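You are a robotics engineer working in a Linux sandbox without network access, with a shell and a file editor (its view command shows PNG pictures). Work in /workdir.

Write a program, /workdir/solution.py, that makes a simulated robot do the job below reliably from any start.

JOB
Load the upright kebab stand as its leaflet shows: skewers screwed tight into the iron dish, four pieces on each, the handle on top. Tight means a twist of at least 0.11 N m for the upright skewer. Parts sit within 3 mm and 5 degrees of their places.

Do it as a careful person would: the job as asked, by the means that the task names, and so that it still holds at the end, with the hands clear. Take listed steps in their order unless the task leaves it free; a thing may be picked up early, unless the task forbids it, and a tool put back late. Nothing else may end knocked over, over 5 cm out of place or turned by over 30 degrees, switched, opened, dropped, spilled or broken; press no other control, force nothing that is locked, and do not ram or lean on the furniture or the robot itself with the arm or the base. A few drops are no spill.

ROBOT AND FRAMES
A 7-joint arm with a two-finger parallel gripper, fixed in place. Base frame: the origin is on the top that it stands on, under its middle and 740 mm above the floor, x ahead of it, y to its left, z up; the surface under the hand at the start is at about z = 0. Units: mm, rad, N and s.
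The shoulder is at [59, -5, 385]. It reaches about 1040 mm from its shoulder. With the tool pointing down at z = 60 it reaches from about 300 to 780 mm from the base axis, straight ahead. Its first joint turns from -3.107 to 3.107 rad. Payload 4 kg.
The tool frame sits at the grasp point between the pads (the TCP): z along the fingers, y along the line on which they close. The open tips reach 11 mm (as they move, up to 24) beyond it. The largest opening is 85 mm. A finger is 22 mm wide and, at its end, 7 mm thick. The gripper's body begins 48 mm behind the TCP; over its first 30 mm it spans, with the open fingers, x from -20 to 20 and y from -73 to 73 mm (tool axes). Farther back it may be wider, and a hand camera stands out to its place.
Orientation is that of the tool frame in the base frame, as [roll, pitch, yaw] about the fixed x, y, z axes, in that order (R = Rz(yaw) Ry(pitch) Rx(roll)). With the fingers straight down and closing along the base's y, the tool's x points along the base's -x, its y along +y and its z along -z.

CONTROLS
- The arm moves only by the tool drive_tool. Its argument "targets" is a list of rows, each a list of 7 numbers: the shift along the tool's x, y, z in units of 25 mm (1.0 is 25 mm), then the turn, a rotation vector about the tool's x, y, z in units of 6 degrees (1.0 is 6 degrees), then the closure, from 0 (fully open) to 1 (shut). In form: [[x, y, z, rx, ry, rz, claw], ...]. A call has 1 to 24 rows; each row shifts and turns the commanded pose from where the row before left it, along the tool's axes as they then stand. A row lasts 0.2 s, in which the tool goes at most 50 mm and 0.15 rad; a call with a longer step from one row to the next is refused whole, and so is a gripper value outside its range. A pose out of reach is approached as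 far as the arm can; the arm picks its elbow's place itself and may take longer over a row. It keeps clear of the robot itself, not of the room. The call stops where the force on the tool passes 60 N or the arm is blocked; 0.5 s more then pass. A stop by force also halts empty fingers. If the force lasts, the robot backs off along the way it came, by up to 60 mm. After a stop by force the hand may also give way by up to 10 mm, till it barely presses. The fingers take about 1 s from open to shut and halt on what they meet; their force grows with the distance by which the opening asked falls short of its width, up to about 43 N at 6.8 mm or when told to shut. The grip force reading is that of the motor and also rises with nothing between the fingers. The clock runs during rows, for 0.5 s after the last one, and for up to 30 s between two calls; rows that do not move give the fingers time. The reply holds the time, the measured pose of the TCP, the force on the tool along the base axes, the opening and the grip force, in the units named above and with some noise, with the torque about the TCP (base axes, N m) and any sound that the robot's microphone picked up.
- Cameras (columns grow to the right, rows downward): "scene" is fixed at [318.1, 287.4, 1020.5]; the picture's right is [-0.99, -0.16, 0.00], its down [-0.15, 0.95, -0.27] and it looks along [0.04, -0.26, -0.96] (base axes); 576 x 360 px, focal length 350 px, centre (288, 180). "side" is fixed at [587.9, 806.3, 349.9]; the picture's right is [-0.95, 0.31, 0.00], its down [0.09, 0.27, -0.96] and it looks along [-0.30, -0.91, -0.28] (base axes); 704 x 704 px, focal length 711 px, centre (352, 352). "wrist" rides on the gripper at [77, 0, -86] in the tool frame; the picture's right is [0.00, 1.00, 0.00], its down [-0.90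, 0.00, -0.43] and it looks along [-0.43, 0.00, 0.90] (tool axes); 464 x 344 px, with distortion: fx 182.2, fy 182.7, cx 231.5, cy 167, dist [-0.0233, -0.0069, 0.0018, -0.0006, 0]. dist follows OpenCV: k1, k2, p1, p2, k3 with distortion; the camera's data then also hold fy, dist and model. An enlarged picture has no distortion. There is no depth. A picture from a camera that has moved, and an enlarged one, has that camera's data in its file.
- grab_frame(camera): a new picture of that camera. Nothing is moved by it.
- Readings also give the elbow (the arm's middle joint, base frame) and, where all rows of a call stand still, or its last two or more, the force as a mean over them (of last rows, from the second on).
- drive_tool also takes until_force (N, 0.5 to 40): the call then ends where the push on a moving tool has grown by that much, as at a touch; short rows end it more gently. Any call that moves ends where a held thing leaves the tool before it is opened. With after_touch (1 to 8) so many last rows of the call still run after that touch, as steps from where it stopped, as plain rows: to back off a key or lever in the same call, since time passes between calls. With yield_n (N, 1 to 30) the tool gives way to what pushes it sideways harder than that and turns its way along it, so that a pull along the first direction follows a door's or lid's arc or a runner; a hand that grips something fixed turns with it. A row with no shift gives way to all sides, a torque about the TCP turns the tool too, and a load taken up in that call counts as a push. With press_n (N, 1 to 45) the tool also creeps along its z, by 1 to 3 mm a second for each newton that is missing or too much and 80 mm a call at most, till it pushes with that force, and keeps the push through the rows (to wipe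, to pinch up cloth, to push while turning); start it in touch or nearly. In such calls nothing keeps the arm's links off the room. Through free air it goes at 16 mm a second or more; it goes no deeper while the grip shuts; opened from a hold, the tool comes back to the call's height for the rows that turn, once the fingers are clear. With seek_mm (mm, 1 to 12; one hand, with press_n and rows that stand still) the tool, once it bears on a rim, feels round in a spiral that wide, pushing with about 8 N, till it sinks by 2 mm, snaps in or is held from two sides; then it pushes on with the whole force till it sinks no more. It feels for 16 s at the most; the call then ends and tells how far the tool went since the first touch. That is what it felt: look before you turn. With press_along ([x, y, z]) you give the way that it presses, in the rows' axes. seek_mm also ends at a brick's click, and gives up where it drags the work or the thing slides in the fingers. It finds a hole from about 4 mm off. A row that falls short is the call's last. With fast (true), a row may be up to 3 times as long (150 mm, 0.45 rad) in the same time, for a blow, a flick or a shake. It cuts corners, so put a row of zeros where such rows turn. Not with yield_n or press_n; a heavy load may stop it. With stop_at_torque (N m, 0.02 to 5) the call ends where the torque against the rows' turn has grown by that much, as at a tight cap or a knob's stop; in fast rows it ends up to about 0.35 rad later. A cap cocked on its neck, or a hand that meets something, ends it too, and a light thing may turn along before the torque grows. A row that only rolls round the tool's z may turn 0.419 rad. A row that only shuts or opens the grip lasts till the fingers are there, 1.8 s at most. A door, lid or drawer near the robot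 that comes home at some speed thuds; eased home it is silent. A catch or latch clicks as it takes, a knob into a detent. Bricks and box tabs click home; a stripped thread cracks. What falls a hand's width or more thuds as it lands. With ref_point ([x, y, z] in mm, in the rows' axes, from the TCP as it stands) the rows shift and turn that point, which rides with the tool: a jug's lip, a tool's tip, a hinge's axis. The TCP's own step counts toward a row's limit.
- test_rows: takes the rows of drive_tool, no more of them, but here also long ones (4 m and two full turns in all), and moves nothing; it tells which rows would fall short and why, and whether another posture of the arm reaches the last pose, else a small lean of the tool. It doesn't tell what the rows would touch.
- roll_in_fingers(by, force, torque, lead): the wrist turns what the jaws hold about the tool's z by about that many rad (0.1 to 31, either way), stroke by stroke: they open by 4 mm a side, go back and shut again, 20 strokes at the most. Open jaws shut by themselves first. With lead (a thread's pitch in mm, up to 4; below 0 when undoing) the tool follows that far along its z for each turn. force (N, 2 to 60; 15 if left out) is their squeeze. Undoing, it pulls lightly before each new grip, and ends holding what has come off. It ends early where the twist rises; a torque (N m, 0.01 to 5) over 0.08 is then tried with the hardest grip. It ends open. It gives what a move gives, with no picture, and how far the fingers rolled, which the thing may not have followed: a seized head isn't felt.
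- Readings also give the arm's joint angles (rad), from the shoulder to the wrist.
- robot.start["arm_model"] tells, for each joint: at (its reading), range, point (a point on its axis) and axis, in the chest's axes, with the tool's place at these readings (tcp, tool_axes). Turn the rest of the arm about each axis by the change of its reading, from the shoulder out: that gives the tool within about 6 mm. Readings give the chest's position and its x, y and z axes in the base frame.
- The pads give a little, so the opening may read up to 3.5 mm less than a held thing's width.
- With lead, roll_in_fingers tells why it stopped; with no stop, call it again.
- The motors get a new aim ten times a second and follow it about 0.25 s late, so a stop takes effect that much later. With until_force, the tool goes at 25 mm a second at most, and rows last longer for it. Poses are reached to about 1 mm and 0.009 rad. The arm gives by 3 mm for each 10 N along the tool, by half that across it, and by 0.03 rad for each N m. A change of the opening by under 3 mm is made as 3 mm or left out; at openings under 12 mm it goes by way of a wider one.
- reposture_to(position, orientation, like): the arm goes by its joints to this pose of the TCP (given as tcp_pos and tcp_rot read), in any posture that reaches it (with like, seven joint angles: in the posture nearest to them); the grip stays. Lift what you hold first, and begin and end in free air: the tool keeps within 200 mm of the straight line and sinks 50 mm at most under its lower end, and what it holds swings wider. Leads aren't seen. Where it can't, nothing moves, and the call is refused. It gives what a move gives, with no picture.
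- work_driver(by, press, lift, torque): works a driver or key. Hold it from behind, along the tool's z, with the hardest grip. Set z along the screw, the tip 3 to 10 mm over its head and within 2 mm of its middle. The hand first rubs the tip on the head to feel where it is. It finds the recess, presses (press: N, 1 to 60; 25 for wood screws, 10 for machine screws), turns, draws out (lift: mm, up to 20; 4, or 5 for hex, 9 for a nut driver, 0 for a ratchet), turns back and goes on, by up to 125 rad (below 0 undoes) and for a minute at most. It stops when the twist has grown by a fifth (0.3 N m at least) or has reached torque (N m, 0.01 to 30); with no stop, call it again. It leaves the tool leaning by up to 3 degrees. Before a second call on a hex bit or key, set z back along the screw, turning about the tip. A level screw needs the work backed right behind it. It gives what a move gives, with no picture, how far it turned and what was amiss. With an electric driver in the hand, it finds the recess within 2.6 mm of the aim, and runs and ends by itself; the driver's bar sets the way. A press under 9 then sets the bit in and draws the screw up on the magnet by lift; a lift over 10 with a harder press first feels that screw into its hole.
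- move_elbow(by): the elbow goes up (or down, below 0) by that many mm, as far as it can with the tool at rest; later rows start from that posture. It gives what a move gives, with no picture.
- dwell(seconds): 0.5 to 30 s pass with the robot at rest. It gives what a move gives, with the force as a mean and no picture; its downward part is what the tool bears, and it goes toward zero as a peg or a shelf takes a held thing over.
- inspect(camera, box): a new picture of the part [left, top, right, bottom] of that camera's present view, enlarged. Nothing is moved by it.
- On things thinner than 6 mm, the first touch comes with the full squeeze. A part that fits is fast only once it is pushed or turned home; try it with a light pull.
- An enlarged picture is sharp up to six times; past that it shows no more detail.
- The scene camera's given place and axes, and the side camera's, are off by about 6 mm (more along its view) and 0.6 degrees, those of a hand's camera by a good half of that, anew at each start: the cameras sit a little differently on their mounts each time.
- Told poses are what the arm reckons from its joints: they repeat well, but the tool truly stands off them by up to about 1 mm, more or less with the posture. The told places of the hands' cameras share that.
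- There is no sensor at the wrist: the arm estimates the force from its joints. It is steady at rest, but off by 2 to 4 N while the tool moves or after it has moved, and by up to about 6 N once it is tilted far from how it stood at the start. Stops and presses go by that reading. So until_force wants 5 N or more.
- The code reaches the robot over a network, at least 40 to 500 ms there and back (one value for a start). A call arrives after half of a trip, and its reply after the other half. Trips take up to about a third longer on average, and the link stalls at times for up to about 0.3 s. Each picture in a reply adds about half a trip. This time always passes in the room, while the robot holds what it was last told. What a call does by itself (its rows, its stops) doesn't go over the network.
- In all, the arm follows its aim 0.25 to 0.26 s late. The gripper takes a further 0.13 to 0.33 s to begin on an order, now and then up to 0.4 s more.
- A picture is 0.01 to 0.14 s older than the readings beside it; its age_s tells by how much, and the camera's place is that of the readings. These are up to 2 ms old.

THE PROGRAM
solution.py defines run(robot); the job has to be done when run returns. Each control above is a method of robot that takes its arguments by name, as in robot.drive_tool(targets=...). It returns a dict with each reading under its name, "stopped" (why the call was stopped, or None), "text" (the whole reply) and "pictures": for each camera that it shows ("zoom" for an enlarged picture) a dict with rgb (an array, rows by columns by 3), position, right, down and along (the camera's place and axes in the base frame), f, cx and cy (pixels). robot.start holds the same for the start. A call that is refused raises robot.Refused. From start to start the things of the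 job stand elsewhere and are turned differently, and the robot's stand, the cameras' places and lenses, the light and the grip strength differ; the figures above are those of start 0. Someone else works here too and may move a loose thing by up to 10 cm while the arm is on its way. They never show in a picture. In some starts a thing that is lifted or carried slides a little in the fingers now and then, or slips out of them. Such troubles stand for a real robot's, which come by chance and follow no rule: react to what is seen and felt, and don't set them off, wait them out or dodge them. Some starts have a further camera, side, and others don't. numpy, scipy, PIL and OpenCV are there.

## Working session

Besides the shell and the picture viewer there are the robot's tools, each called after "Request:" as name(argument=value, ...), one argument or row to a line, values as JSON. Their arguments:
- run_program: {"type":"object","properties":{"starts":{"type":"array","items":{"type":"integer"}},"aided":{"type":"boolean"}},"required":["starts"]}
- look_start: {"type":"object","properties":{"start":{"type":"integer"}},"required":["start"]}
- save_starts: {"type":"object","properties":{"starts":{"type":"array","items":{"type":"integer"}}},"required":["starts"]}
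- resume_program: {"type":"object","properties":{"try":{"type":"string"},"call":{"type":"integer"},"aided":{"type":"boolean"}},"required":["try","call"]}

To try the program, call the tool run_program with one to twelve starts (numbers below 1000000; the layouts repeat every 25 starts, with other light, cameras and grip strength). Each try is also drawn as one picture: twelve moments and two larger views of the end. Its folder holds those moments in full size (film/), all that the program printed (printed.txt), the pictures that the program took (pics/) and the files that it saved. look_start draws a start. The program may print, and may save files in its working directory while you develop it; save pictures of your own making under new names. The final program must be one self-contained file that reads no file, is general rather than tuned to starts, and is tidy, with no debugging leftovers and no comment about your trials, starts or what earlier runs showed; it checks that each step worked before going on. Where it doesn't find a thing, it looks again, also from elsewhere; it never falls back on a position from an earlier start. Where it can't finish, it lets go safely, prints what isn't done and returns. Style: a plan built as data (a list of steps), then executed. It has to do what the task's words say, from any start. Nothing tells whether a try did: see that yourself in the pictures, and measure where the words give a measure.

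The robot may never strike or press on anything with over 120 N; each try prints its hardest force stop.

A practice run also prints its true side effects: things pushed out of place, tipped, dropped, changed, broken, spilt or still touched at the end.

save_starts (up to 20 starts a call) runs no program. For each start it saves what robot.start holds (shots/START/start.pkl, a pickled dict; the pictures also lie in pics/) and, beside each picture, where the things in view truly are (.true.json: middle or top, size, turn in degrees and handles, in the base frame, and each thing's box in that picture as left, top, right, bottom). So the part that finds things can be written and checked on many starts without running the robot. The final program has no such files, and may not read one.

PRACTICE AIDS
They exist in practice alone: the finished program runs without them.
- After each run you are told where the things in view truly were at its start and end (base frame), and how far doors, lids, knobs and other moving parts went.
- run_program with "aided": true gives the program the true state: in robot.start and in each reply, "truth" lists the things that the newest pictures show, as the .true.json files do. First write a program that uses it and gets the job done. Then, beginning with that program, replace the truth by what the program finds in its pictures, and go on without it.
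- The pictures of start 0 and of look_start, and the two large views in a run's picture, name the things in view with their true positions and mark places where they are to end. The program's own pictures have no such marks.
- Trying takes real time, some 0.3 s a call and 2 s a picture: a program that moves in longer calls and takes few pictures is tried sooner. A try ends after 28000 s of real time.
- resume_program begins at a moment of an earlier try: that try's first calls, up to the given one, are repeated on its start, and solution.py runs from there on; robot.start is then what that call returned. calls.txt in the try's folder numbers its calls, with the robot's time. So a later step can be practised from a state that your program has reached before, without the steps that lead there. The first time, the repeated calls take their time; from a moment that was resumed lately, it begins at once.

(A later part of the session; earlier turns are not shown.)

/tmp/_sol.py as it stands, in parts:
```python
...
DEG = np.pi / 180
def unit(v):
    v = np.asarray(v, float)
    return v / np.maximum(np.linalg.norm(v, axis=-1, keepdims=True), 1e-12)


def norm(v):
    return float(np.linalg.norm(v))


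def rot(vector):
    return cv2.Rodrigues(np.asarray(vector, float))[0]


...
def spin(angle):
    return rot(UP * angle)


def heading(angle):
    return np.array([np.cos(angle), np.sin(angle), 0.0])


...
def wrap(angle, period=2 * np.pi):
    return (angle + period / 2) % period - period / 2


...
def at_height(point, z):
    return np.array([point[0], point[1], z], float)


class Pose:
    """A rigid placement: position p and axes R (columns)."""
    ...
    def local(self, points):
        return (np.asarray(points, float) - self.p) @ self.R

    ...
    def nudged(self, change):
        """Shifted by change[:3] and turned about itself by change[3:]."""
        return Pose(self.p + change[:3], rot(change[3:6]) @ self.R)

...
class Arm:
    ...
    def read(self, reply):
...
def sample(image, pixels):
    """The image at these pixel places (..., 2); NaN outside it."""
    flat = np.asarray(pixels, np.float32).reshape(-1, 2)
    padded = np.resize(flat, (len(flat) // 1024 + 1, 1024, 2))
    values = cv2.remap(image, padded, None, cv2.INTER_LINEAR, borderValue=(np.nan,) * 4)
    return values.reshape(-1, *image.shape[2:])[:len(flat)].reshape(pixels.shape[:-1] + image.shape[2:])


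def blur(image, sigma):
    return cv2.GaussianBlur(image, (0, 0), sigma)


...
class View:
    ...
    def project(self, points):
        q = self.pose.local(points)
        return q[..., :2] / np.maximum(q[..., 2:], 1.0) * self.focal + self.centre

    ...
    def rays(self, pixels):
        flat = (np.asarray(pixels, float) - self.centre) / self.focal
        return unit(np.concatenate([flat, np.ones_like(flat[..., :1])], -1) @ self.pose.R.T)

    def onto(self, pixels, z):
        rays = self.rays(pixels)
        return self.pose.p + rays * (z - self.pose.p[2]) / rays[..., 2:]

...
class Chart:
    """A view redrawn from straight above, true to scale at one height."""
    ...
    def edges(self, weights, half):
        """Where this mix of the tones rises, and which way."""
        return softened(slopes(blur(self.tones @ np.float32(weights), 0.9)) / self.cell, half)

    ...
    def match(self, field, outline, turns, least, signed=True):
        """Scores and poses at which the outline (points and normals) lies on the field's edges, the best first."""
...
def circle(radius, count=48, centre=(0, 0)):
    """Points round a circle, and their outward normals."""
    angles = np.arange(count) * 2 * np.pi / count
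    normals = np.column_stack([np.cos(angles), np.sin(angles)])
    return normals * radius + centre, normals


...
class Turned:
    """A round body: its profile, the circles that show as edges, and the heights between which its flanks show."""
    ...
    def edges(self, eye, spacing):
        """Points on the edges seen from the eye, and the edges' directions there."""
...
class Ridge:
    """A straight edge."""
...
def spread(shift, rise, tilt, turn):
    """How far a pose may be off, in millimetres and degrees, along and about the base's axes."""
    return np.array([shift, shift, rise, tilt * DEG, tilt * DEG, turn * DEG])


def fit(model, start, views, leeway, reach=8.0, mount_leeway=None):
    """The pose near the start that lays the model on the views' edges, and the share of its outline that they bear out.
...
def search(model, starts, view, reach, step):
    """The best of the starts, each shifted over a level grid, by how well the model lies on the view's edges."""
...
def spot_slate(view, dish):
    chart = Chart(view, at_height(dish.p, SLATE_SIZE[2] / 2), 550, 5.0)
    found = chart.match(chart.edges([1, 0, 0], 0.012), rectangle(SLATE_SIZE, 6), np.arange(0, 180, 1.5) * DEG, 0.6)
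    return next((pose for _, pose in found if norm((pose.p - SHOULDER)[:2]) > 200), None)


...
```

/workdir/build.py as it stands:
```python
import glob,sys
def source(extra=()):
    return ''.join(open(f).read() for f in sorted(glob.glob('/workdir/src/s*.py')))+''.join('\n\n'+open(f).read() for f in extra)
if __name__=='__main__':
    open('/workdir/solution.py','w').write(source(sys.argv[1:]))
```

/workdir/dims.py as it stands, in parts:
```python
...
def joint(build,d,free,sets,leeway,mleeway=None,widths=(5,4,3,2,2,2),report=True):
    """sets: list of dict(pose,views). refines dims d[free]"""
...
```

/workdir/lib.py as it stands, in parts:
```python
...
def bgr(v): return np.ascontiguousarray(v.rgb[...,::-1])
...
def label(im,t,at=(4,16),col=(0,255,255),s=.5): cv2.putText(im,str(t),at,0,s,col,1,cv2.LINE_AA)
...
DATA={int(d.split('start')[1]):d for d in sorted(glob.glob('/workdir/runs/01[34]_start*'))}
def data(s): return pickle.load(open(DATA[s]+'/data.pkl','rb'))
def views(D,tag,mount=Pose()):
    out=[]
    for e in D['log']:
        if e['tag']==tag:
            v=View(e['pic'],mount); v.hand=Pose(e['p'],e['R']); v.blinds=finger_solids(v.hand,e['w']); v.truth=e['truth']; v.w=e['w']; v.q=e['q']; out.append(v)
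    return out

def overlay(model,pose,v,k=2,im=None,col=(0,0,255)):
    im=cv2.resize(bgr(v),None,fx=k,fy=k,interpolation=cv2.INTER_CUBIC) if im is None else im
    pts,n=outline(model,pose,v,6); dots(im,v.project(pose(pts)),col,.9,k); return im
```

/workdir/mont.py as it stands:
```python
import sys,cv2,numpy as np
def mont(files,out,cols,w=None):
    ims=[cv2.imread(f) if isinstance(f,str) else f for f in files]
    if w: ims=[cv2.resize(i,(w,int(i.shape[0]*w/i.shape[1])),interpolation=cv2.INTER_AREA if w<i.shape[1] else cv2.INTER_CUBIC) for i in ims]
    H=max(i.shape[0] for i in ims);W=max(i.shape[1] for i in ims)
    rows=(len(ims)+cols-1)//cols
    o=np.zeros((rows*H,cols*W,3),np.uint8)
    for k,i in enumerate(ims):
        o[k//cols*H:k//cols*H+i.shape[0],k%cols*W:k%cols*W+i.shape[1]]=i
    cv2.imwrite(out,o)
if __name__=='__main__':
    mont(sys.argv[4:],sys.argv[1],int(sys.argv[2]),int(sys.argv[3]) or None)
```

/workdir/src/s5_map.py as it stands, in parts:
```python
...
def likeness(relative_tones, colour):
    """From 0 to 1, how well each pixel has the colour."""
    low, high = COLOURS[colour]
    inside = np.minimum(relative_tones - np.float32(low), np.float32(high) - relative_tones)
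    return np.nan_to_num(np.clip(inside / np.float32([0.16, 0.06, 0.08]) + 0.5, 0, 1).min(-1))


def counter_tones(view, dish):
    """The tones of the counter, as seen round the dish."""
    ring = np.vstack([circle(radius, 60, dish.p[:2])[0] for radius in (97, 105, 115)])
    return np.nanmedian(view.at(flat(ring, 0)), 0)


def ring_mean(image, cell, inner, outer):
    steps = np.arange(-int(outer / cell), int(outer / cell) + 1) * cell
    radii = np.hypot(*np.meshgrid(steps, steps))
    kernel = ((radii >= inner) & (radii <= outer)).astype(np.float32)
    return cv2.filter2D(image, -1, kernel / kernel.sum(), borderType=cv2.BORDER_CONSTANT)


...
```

View /workdir/v/b.png

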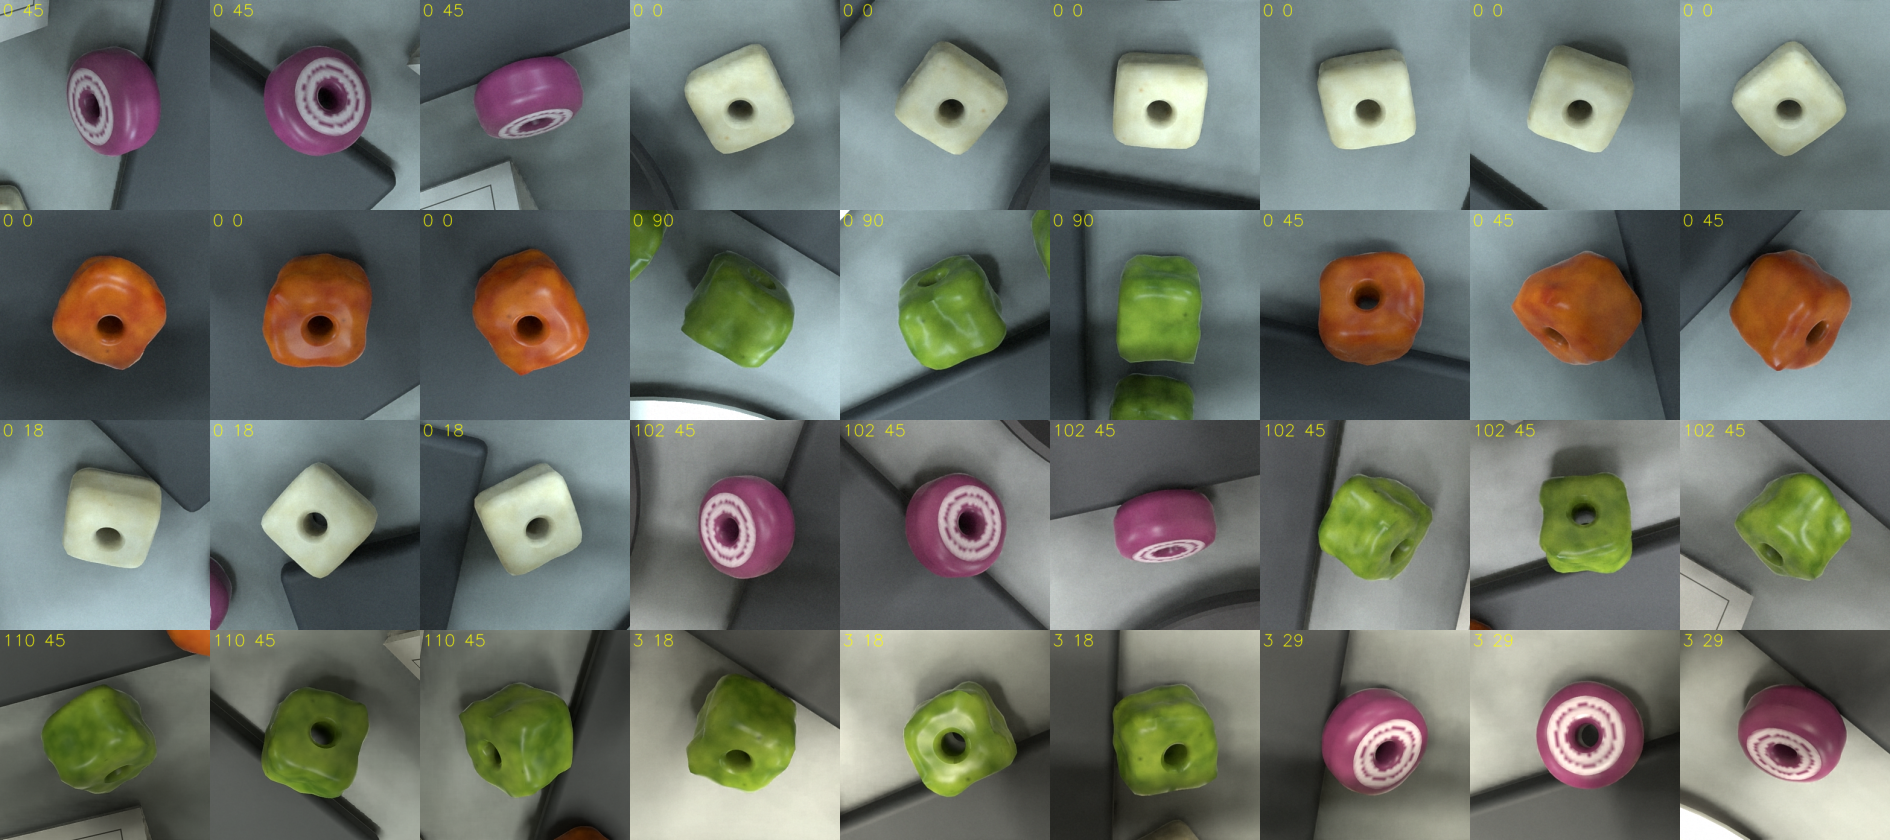

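```bash
cd /workdir
cat > src/s6_piece.py <<'E'


# --------------------------------------------------------------------------
# Measuring a piece of food from its silhouettes and its hole
# --------------------------------------------------------------------------

HOLE_RADIUS = 4.7


class Kind:
    """A rounded block with a hole along z. The powers run from 1 (sharp) to 2 (round)."""

    def __init__(self, name, width, height, corner_power, edge_power):
        self.name, self.width, self.height = name, width, height
        self.corner_power, self.edge_power = corner_power, edge_power
        self.square = corner_power < 2

    def extent(self, directions):
        """How far the block reaches from its middle along these directions."""
        n, p, q = np.abs(directions), self.corner_power, self.edge_power
        level = self.width / 2 * (n[..., 0] ** p + n[..., 1] ** p) ** (1 / p)
        return (level ** q + (self.height / 2 * n[..., 2]) ** q) ** (1 / q)


class Sighting:
    """One close view of a piece: the planes that touch its silhouette, and where it shows a dark hole."""

    def __init__(self, view, kind, near, base):
        self.view, self.normals = view, np.zeros((0, 3))
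        scale = view.scale(near)
        pixels = np.moveaxis(np.indices(view.rgb.shape[1::-1]), 0, -1).swapaxes(0, 1)
        radii = np.linalg.norm(np.cross(view.rays(pixels), near - view.pose.p), axis=-1)
        relative = blur(view.tones, 0.25 * scale) - base
        like = likeness(relative, kind.name)
        if kind.name == "paneer":
            ground = np.percentile(relative[(radii > 28) & (radii < 36)][:, 0], 70)
            like = np.maximum(likeness(relative, "cream"), (relative[..., 0] > ground + 0.2) & (radii < 20))
        disc = cv2.getStructuringElement(cv2.MORPH_ELLIPSE, (int(1.2 * scale) * 2 + 1,) * 2)
        mask = ndimage.binary_fill_holes((like > 0.5) & (radii < 30)).astype(np.uint8)
        labels = cv2.connectedComponents(cv2.morphologyEx(mask, cv2.MORPH_OPEN, disc))[1]
        inner = labels[(radii < 15) & (labels > 0)]
        self.area = 0.0
        if len(inner) == 0:
            return
        hull = cv2.convexHull(cv2.findNonZero((labels == np.bincount(inner).argmax()).astype(np.uint8)))
        self.area = cv2.contourArea(hull) / scale ** 2
        outward = circle(1, 36)[1]
        touch = hull[(hull[:, 0] @ outward.T).argmax(0), 0] + 0.5 * outward
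        self.normals = unit(np.cross(view.rays(touch - outward @ [[0, 1], [-1, 0]] * 20), view.rays(touch)))
        self.normals *= np.sign((self.normals * (view.rays(touch + outward) - view.rays(touch))).sum(1))[:, None]
        self.hull = hull
        inside = cv2.fillConvexPoly(np.zeros(mask.shape, np.float32), hull, 1.0)
        light = np.log(view.smooth.max(-1) + 12)
        cover = ring_mean(inside, 1 / scale, 5.5, 8)
        dip = ring_mean(light * inside, 1 / scale, 5.5, 8) / np.maximum(cover, 0.01) - ring_mean(light, 1 / scale, 0, 3.2)
        self.dip = (dip * (cover > 0.8) * inside).astype(np.float32)


@functools.lru_cache(maxsize=None)
def orientations(square):
    """Rotations that cover the ways in which a piece can lie."""
    found = []
    for tilt in np.arange(0, 91, 7.5) * DEG:
        count = max(1, round(48 * np.sin(tilt)))
        for way, turn in itertools.product(np.arange(count) * 2 * np.pi / count, range(0, 90 if square else 1, 6)):
            found.append(rot(heading(way) * tilt) @ spin(turn * DEG))
    return np.array(found)


def piece_pose(kind, sightings):
    """The piece's middle and axes, how badly its silhouettes fit, and how clearly its hole showed."""
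    normals = np.vstack([s.normals for s in sightings])
    offsets = np.concatenate([s.normals @ s.view.pose.p for s in sightings])
    axes = orientations(kind.square)
    wanted = offsets - kind.extent(normals @ axes)
    weights = np.ones_like(wanted)
    for _ in range(4):
        weighted = weights[:, None] * normals.T
        centres = np.linalg.solve(weighted @ normals, weighted @ wanted[..., None])[..., 0]
        misses = wanted - centres @ normals.T
        weights = 1 / (1 + misses ** 2)
    misfit = np.log1p(misses ** 2).mean(1)
    shown, evidence = np.zeros(len(axes)), np.zeros(len(axes))
    for s in sightings:
        facing = (axes[:, :, 2] * unit(s.view.pose.p - centres)).sum(1)
        mouths = centres + axes[:, :, 2] * np.sign(facing)[:, None] * (kind.height / 2 - 1)
        dips = np.minimum(np.nan_to_num(sample(s.dip, s.view.project(mouths))), 1.0)
        trust = np.clip((np.abs(facing) - 0.4) / 0.3, 0, 1)
        evidence += np.clip(dips, 0, None) * np.clip(np.abs(facing) / 0.4, 0, 1) - 0.25 * trust
        shown = np.maximum(shown, dips * trust)
    best = np.argmin(misfit - 1.5 * evidence / len(sightings))
    return Pose(centres[best], axes[best]), misfit[best], shown[best]
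E
python3 - <<'E'
p='/workdir/src/s5_map.py'; s=open(p).read()
s=s.replace('''    "wood":''','''    "cream": ((-0.45, -0.03, 0.065), (3, 0.14, 0.40)),
    "wood":''')
open(p,'w').write(s)
E
cat > t10.py <<'E'
from lib import *
from scipy.optimize import least_squares
M=pickle.load(open('mounts.pkl','rb'))
K={'orange':Kind('orange',32,28,1.3,1.3),'green':Kind('green',31,27,1.3,1.3),'paneer':Kind('paneer',30,20,1.15,1.15),'onion':Kind('onion',36,18,2,1.3)}
def load(s):
    D=data(s); mount=Pose().nudged(M[s]); dv=views(D,'dish',mount)[4]; base=counter_tones(dv,Pose([*dv.truth['centre'][:2],0]))
    vs=views(D,'piece',mount); out=[]; rng=np.random.default_rng(s)
    for i in range(0,len(vs),3):
        t=vs[i].truth; k=t['name'].split()[0]
        out.append((s,t,k,[Sighting(v,K[k],np.array(t['centre'])+rng.normal(0,2,3),base) for v in vs[i:i+3]]))
    return out
if __name__=='__main__':
    A=[x for s in DATA for x in load(s)]; ims=[]
    for k in K:
        L=[]
        for s,t,kk,S in A:
            if kk==k and t['tilt']==0 and all(x.area>300 for x in S):
                P=Pose(t['centre'],spin(t['yaw']*DEG)); n=np.vstack([x.normals for x in S]); o=np.concatenate([x.normals@x.view.pose.p for x in S]); L.append((n,o,P))
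        def res(x):
            kd=Kind(k,x[0],x[1],x[2] if k!='onion' else 2,x[3]); r=[]
            for n,o,P in L:
                w=o-kd.extent(n@P.R)-n[:,2]*P.p[2]; r.append(w-n[:,:2]@np.linalg.lstsq(n[:,:2],w,rcond=None)[0])
            return np.concatenate(r)
        r=least_squares(res,[K[k].width,K[k].height,min(K[k].corner_power,1.9),K[k].edge_power],loss='cauchy'); print(k,len(L),r.x,np.median(abs(r.fun)).round(2))
        ar=[(x.area,x,s) for s,t,kk,S in A if kk==k for x in S]; ar.sort(key=lambda a:a[0]); print(np.array([a[0] for a in ar[:7]+ar[-4:]]).round())
        for a,x,s in ar[:7]+ar[-3:] if k=='paneer' else ar[:3]+ar[-2:]:
            im=bgr(x.view)
            if a: cv2.polylines(im,[x.hull],True,(0,0,255),2)
            im=im[:,58:-58].copy(); label(im,f'{s} {a:.0f}',s=.9,at=(4,26)); ims.append(im)
    mont(ims,'v/b.png',9,200)
E
time python3 t10.py
```

```text
orange 25 [34.01 42.51  1.46  1.65] 0.62
[1004. 1007. 1008. 1010. 1019. 1021. 1030. 1263. 1264. 1266. 1280.]
green 19 [32.14 25.68  1.36  1.22] 0.37
[   0.  923.  934.  937.  978.  998. 1000. 1146. 1147. 1156. 1179.]
paneer 25 [30.85 34.64  1.2   1.84] 0.36
[   0.    0.   37.  768.  820.  829.  837. 1008. 1010. 1016. 1029.]
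onion 24 [36.88 25.65  0.73  1.53] 0.21
[ 815.  840.  948. 1005. 1014. 1015. 1029. 1124. 1137. 1141. 1143.]
real	0m20.830s
user	0m19.008s
sys	0m2.039s
```

View /workdir/v/b.png

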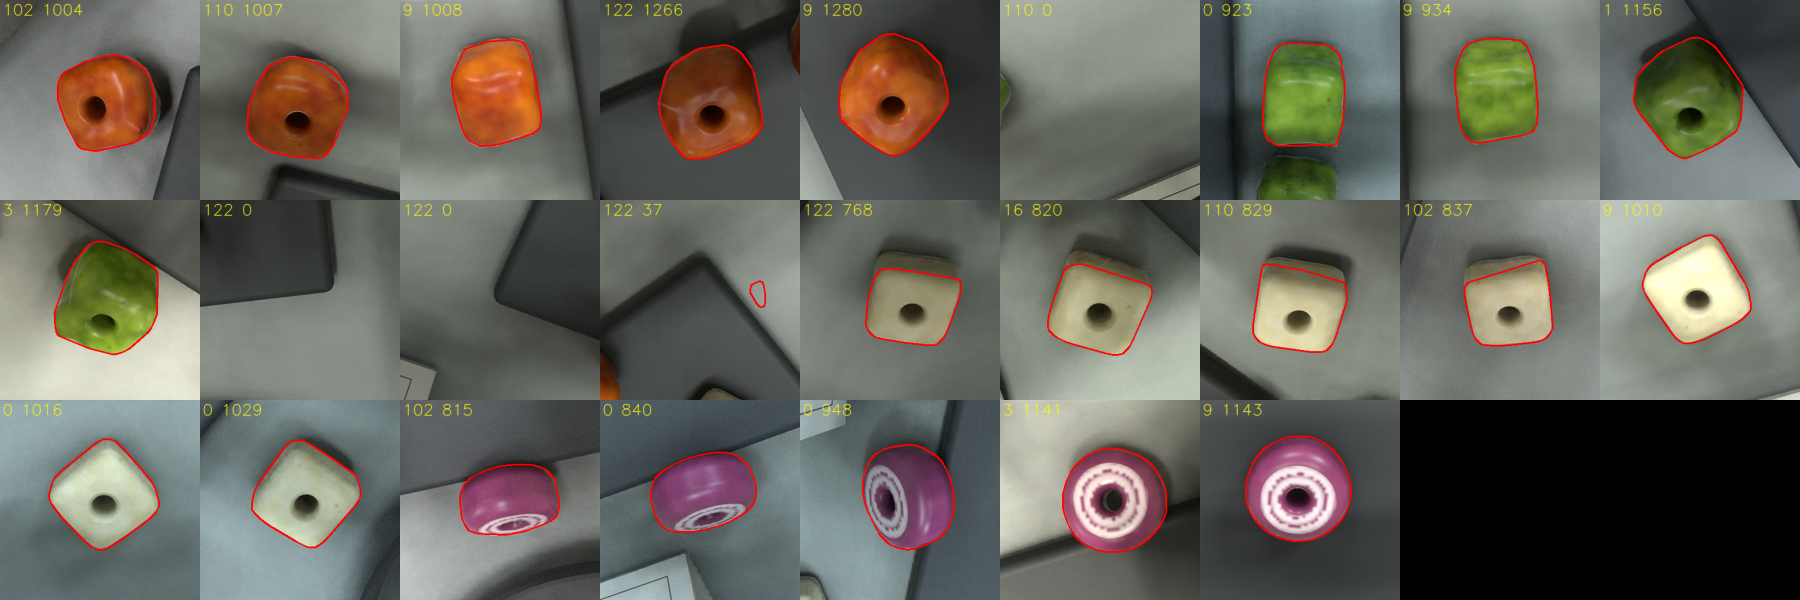

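```bash
cd /workdir && sed -i 's/"cream": ((-0.45,/"cream": ((-3,/' src/s5_map.py && cat > t11.py <<'E'
from t10 import *
A=[x for s in DATA for x in load(s)]; A=[a for a in A if all(x.area>300 for x in a[3])]
for k in K:
    L=[]
    for s,t,kk,S in A:
        if kk==k and t['tilt']==0:
            P=Pose(t['centre'],spin(t['yaw']*DEG)); n=np.vstack([x.normals for x in S]); o=np.concatenate([x.normals@x.view.pose.p for x in S]); L.append((n,o,P))
    def mk(x): return Kind(k,x[0],K[k].height+x[0]-K[k].width,x[1] if k!='onion' else 2,x[2])
    def res(x):
        kd=mk(x); r=[]
        for n,o,P in L:
            w=o-kd.extent(n@P.R)-n[:,2]*P.p[2]; r.append(w-n[:,:2]@np.linalg.lstsq(n[:,:2],w,rcond=None)[0])
        return np.concatenate(r)
    r=least_squares(res,[K[k].width,min(K[k].corner_power,1.9),K[k].edge_power],loss='cauchy'); print(k,len(L),r.x,np.median(abs(r.fun)).round(2)); kd=mk(r.x)
    E=[]
    for s,t,kk,S in A:
        if kk!=k: continue
        t0=time.time(); P,mis,shown=piece_pose(kd,S); tilt=min(P.tilt,np.pi-P.tilt)/DEG
        e=[*(P.p-t['centre']),tilt-t['tilt'],wrap(P.yaw-t['yaw']*DEG,np.pi/2)/DEG if kd.square else 0,mis,shown]
        if t['tilt']>0 or tilt>1: print('  ',s,t['tilt'],np.array(e))
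        else: E.append(e)
    E=np.array(E); print('  mean',E.mean(0),'\n  std',E.std(0),'\n  min',E.min(0),'\n  max',E.max(0),round(time.time()-t0,2))
E
time python3 t11.py
```

```text
orange 25 [33.57  1.47  1.27] 0.6
   0 45 [-0.09  0.15 -0.18  0.   -3.97  0.37  1.  ]
   102 0 [-0.13  1.21  0.81  7.5   0.9   0.6   0.95]
   3 0 [ 2.29 -1.06  0.92  7.5   0.86  0.66  1.  ]
   9 90 [  1.22  -0.04  -0.06   0.   -19.43   0.44   0.  ]
  mean [ 0.24 -0.03  1.16  0.    1.74  0.45  1.  ] 
  std [0.82 0.53 0.59 0.   2.4  0.07 0.  ] 
  min [-1.52 -0.91  0.33  0.   -4.    0.35  0.99] 
  max [2.01 1.1  2.67 0.   6.   0.64 1.  ] 0.07
green 19 [32.27  1.36  1.3 ] 0.37
   0 90 [ 0.47 -0.51  0.54  0.    2.    0.27  0.  ]
   1 90 [-0.01 -0.88  1.21  0.    0.    0.22  0.  ]
   102 45 [ 0.52  0.35  0.21  0.   -1.02  0.18  0.87]
   110 45 [ 1.32 -0.73  2.45  0.   -5.42  0.27  1.  ]
   16 0 [-0.96  0.52 -0.92  7.5   1.85  0.27  1.  ]
   16 0 [-0.57 -0.06 -0.36  7.5   1.95  0.23  1.  ]
   3 0 [ 1.66  0.12 -0.53  7.5  -1.77  0.27  1.  ]
   3 18 [ 1.9  -0.53  1.05 -3.    0.73  0.35  0.97]
   7 90 [-1.19  0.38  0.44 -7.5   0.21  0.28  0.17]
   9 90 [ 1.01  0.25  0.55  0.   -0.5   0.21  0.  ]
  mean [ 0.33 -0.08 -0.25  0.    1.06  0.22  1.  ] 
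  std [0.86 0.29 0.47 0.   1.75 0.05 0.  ] 
  min [-0.64 -0.77 -0.73  0.   -1.    0.15  1.  ] 
  max [2.12 0.33 1.26 0.   5.   0.34 1.  ] 0.07
paneer 25 [31.72  1.24  1.34] 0.29
   0 0 [ 0.74 -0.33 -0.18  7.5  -1.05  0.17  1.  ]
   0 18 [ 0.03 -0.76 -0.76 -3.   -2.41  0.26  1.  ]
   102 0 [ 1.15 -0.06 -0.21  7.5  -0.21  0.12  1.  ]
   110 0 [ 1.28 -0.31  1.45  7.5  -1.76  0.17  1.  ]
   16 0 [-0.62 -0.54 -0.66  7.5  -2.18  0.36  1.  ]
   7 0 [-0.15 -0.39  0.13  7.5   1.79  0.79  1.  ]
  mean [ 0.58 -0.07 -0.1   0.   -0.85  0.2   1.  ] 
  std [0.99 0.43 0.48 0.   1.71 0.15 0.01] 
  min [-0.66 -0.78 -0.59  0.   -3.    0.04  0.96] 
  max [2.25 1.22 1.36 0.   2.   0.56 1.  ] 0.07
onion 24 [36.59  1.9   1.27] 0.2
   0 45 [0.07 0.31 0.34 0.   0.   0.12 1.  ]
   102 0 [ 0.44 -0.46  0.15  7.5   0.    0.06  1.  ]
   102 45 [ 0.16 -0.    0.5   0.    0.    0.09  1.  ]
   102 0 [-0.04  0.56  0.1   7.5   0.    0.08  1.  ]
   110 0 [1.22 0.34 1.61 7.5  0.   0.14 1.  ]
   122 0 [-0.23 -0.15 -0.12  7.5   0.    0.05  1.  ]
   3 29 [1.98 0.48 0.52 1.   0.   0.06 1.  ]
   7 0 [-0.53  0.12 -0.2   7.5   0.    0.05  1.  ]
  mean [0.32 0.09 0.23 0.   0.   0.07 1.  ] 
  std [0.88 0.43 0.6  0.   0.   0.05 0.  ] 
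  min [-0.81 -0.61 -0.23  0.    0.    0.04  1.  ] 
  max [1.8  1.02 1.97 0.   0.   0.29 1.  ] 0.0/tmp/_sol.py:917: RuntimeWarning: invalid value encountered in power
  return (level ** q + (self.height / 2 * n[..., 2]) ** q) ** (1 / q)

real	0m24.659s
user	0m28.458s
sys	0m2.022s
```

```bash
cd /workdir && python3 - <<'E'
p='/workdir/src/s6_piece.py'; s=open(p).read()
a=s.index("def piece_pose(")
s=s[:a]+'''def likeliest(kind, sightings, axes):
    """Of these orientations, the pose that suits the sightings best, its misfit, and how clearly its hole shows."""
    normals = np.vstack([s.normals for s in sightings])
    wanted = np.concatenate([s.normals @ s.view.pose.p for s in sightings]) - kind.extent(normals @ axes)
    weights = np.ones_like(wanted)
    for _ in range(4):
        weighted = weights[:, None] * normals.T
        centres = np.linalg.solve(weighted @ normals, weighted @ wanted[..., None])[..., 0]
        misses = wanted - centres @ normals.T
        weights = 1 / (1 + misses ** 2)
    misfit = np.log1p(misses ** 2).mean(1)
    shown, evidence = np.zeros(len(axes)), np.zeros(len(axes))
    for s in sightings:
        facing = (axes[:, :, 2] * unit(s.view.pose.p - centres)).sum(1)
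        mouths = centres + axes[:, :, 2] * np.sign(facing)[:, None] * (kind.height / 2 - 0.5)
        dips = np.maximum(np.nan_to_num(sample(s.dip, s.view.project(mouths))), 0) / max(s.dip.max(), 0.8)
        trust = np.clip((np.abs(facing) - 0.4) / 0.3, 0, 1)
        evidence += dips * np.clip(np.abs(facing) / 0.4, 0, 1) - 0.25 * trust
        shown = np.maximum(shown, dips * trust)
    best = np.argmin(misfit - evidence / len(sightings))
    return Pose(centres[best], axes[best]), misfit[best], shown[best]


def piece_pose(kind, sightings):
    rough = likeliest(kind, sightings, orientations(kind.square))[0]
    turns = np.array(list(itertools.product(np.arange(-7.5, 8, 1.5) * DEG, repeat=3)))
    return likeliest(kind, sightings, rough.R @ Rotation.from_rotvec(turns).as_matrix())
'''
s=s.replace("HOLE_RADIUS = 4.7\n\n\n","\n")
s=s.replace('''class Sighting:''','''KINDS = {kind.name: kind for kind in (
    Kind("orange", 33.5, 29.5, 1.47, 1.27),
    Kind("onion", 36.6, 18.6, 2.0, 1.27),
    Kind("green", 32.2, 28.2, 1.36, 1.30),
    Kind("paneer", 31.6, 21.6, 1.24, 1.34),
)}


class Sighting:''')
open(p,'w').write(s)
E
cat > t11.py <<'E'
from t10 import *
A=[x for s in DATA for x in load(s)]; A=[a for a in A if all(x.area>300 for x in a[3])]
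off={}
for s in DATA:
    off[s]=0
for k in K:
    kd=KINDS[k]; E=[]
    for s,t,kk,S in A:
        if kk!=k: continue
        P,mis,shown=piece_pose(kd,S); tilt=min(P.tilt,np.pi-P.tilt)/DEG
        if t['tilt']>0: print('  ',s,t['tilt'],round(tilt,1),round(shown,2),end=';'); continue
        T=Pose(P.p,spin(t['yaw']*DEG)); top=t['foot_top_z'][1]
        hs=[]
        for x in S:
            c=x.view.project(at_height(P.p,top)); r=int(4*x.view.scale(P.p)); c=c.astype(int); w=x.dip[c[1]-r:c[1]+r+1,c[0]-r:c[0]+r+1]
            j,i=np.unravel_index(w.argmax(),w.shape); hs.append(x.view.onto(c+[i-r,j-r],top))
        hs=np.array(hs); h=hs.mean(0); inward=np.mean([(a-h)@unit(at_height(x.view.pose.p-h,0)) for a,x in zip(hs,S)])
        m=[Turned([(1,-1),(1,-.5)],[(4.6,0)])]; q,sup=fit(m,Pose(h),[x.view for x in S],spread(2,1.5,.01,.01),5)
        E.append([tilt,*T.local(h)[:2],inward,*T.local(q.p)[:2],q.p[2]-top,sup,P.p[2]-t['centre'][2],mis,shown])
    E=np.array(E); print('\n',k,'tilt hx hy inward ex ey ez sup dz mis shown\n  mean',E.mean(0),'\n  std',E.std(0),'\n  min',E.min(0),'\n  max',E.max(0))
E
time python3 t11.py
```

```text
   0 45 41.9 0.93;   9 90 88.5 0.0;
 orange tilt hx hy inward ex ey ez sup dz mis shown
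  mean [ 3.03  0.37  0.25  1.38  0.38  0.31 -0.34  0.5   1.27  0.4   0.85] 
  std [1.24 0.22 0.4  0.4  0.24 0.42 0.45 0.04 0.57 0.08 0.04] 
  min [ 1.5  -0.08 -0.23  0.31 -0.08 -0.23 -0.78  0.42  0.4   0.27  0.77] 
  max [6.01 0.78 1.73 1.75 0.86 1.83 0.98 0.55 2.8  0.6  0.93]
   0 90 90.0 0.0;   1 90 90.0 0.0;   102 45 48.1 1.0;   110 45 43.3 0.97;   3 18 15.0 0.9;   7 90 90.0 0.0;   9 90 88.5 0.0;
 green tilt hx hy inward ex ey ez sup dz mis shown
  mean [ 2.24  0.   -0.01  1.38 -0.02 -0.09 -0.38  0.47 -0.26  0.22  0.91] 
  std [0.66 0.16 0.23 0.3  0.17 0.14 0.35 0.04 0.47 0.05 0.03] 
  min [ 1.5  -0.34 -0.38  0.26 -0.48 -0.38 -0.83  0.37 -0.78  0.13  0.87] 
  max [3.35 0.32 0.47 1.76 0.25 0.17 0.8  0.55 1.36 0.32 0.96]
   0 18 14.7 0.96;
 paneer tilt hx hy inward ex ey ez sup dz mis shown
  mean [ 2.83 -0.18 -0.04  1.41 -0.17 -0.04 -0.37  0.48  0.05  0.21  0.87] 
  std [1.07 0.29 0.32 0.36 0.24 0.32 0.45 0.06 0.54 0.19 0.04] 
  min [ 1.5  -0.73 -1.18  0.55 -0.56 -1.14 -1.01  0.35 -0.5   0.04  0.79] 
  max [6.71 0.43 0.4  1.76 0.3  0.58 0.82 0.57 1.58 0.78 0.99]
   0 45 43.0 0.99;   102 45 42.9 0.96;   3 29 25.8 0.96;
 onion tilt hx hy inward ex ey ez sup dz mis shown
  mean [ 1.57 -0.11 -0.16  0.8  -0.07 -0.07 -0.4   0.51  0.21  0.08  0.98] 
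  std [0.91 0.15 0.18 0.35 0.2  0.22 0.3  0.04 0.61 0.05 0.02] 
  min [ 0.   -0.42 -0.56 -0.09 -0.5  -0.81 -0.89  0.42 -0.28  0.04  0.93] 
  max [3.35 0.11 0.12 1.38 0.54 0.39 0.6  0.62 1.93 0.28 1.  ]
real	0m30.850s
user	0m38.538s
sys	0m2.099s
```

```bash
cd /workdir
cat > t12.py <<'E'
from dims import *
M=pickle.load(open('mounts.pkl','rb'))
def rect(d):
    x,y,z=d['L']/2,d['W']/2,d['z']; m=[]
    for s in (-1,1):
        m+=[Ridge([a*(x-8),s*y,z],[b*(x-8),s*y,z]) for a,b in((-1,0),(0,1))]+[Ridge([s*x,a*(y-8),z],[s*x,b*(y-8),z]) for a,b in((-1,0),(0,1))]
    return m
sets=[];ims=[]
for s in DATA:
    D=data(s); mount=Pose().nudged(M[s]); t=views(D,'dish')[0].truth; dish=Pose([*t['centre'][:2],0])
    sl=None;lid=[]
    for v in views(D,'scene')+views(D,'vantage',mount):
        sl=sl or spot_slate(v,dish)
    for v in views(D,'scene')[:2]:
        ch=Chart(v,at_height(sl.p,10),600,3.)
        for r in (129,132,135,138,141,144):
            f=ch.match(ch.edges([1,0,0],.015),circle(r,90),[0.],.3,False); lid+=[(round(a,2),r,sl.local(p.p)[:2].round()) for a,p in f[:1]]
    print(s,sorted(lid,key=lambda x:-x[0])[:2])
    vs=[v for v in views(D,'near',mount)]; d=dict(L=262,W=210,z=10)
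    q=max(((fit(rect(d),search(rect(d),[sl],v,24,2.),vs,spread(5,.1,.1,2),8)) for v in vs[:3]),key=lambda x:x[1]); sets.append(dict(pose=q[0],views=vs))
d=joint(rect,d,list(d),sets,spread(3,.1,.1,1),None,(4,3,2,2))
D=data(102)
ims=[overlay(rect(d),sets[k]['pose'].nudged(sets[k]['c']),sets[k]['views'][i]) for k,i in ((2,10),(7,5))]
mont(ims,'v/a.png',2,800)
E
python3 t12.py; ls runs/003_start0/pics runs/004_start0/pics | head -40
```

```text
0 [(0.51, 129, array([  24., -296.])), (0.5, 129, array([  24., -296.]))]
1 [(0.37, 129, array([-33., 288.])), (0.37, 129, array([-33., 288.]))]
102 [(0.36, 138, array([  83., -245.])), (0.36, 138, array([  83., -245.]))]
110 [(0.56, 129, array([-25., 295.])), (0.55, 129, array([-25., 295.]))]
122 [(0.31, 129, array([  29., -293.]))]
16 [(0.48, 129, array([  27., -293.])), (0.43, 129, array([  27., -293.]))]
3 [(0.52, 129, array([  41., -290.])), (0.52, 129, array([  41., -290.]))]
7 [(0.57, 129, array([  22., -295.])), (0.56, 129, array([  22., -295.]))]
9 [(0.56, 129, array([  22., -289.])), (0.55, 129, array([  22., -289.]))]
{'L': 266.13, 'W': 212.78, 'z': 10.73} support 0.59 mad 0.52
runs/003_start0/pics:
000_scene.json
000_scene.png
000_side.json
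000_side.png
000_wrist.json
000_wrist.png
001_zoom.json
001_zoom.png
002_zoom.json
002_zoom.png
003_zoom.json
003_zoom.png
004_zoom.json
004_zoom.png
005_zoom.json
005_zoom.png
006_zoom.json
006_zoom.png
007_zoom.json
007_zoom.png
008_zoom.json
008_zoom.png
009_zoom.json
009_zoom.png
010_zoom.json
010_zoom.png
011_zoom.json
011_zoom.png
012_zoom.json
012_zoom.png
013_zoom.json
013_zoom.png
014_zoom.json
014_zoom.png
015_zoom.json
015_zoom.png
016_wrist.json
016_wrist.png
```

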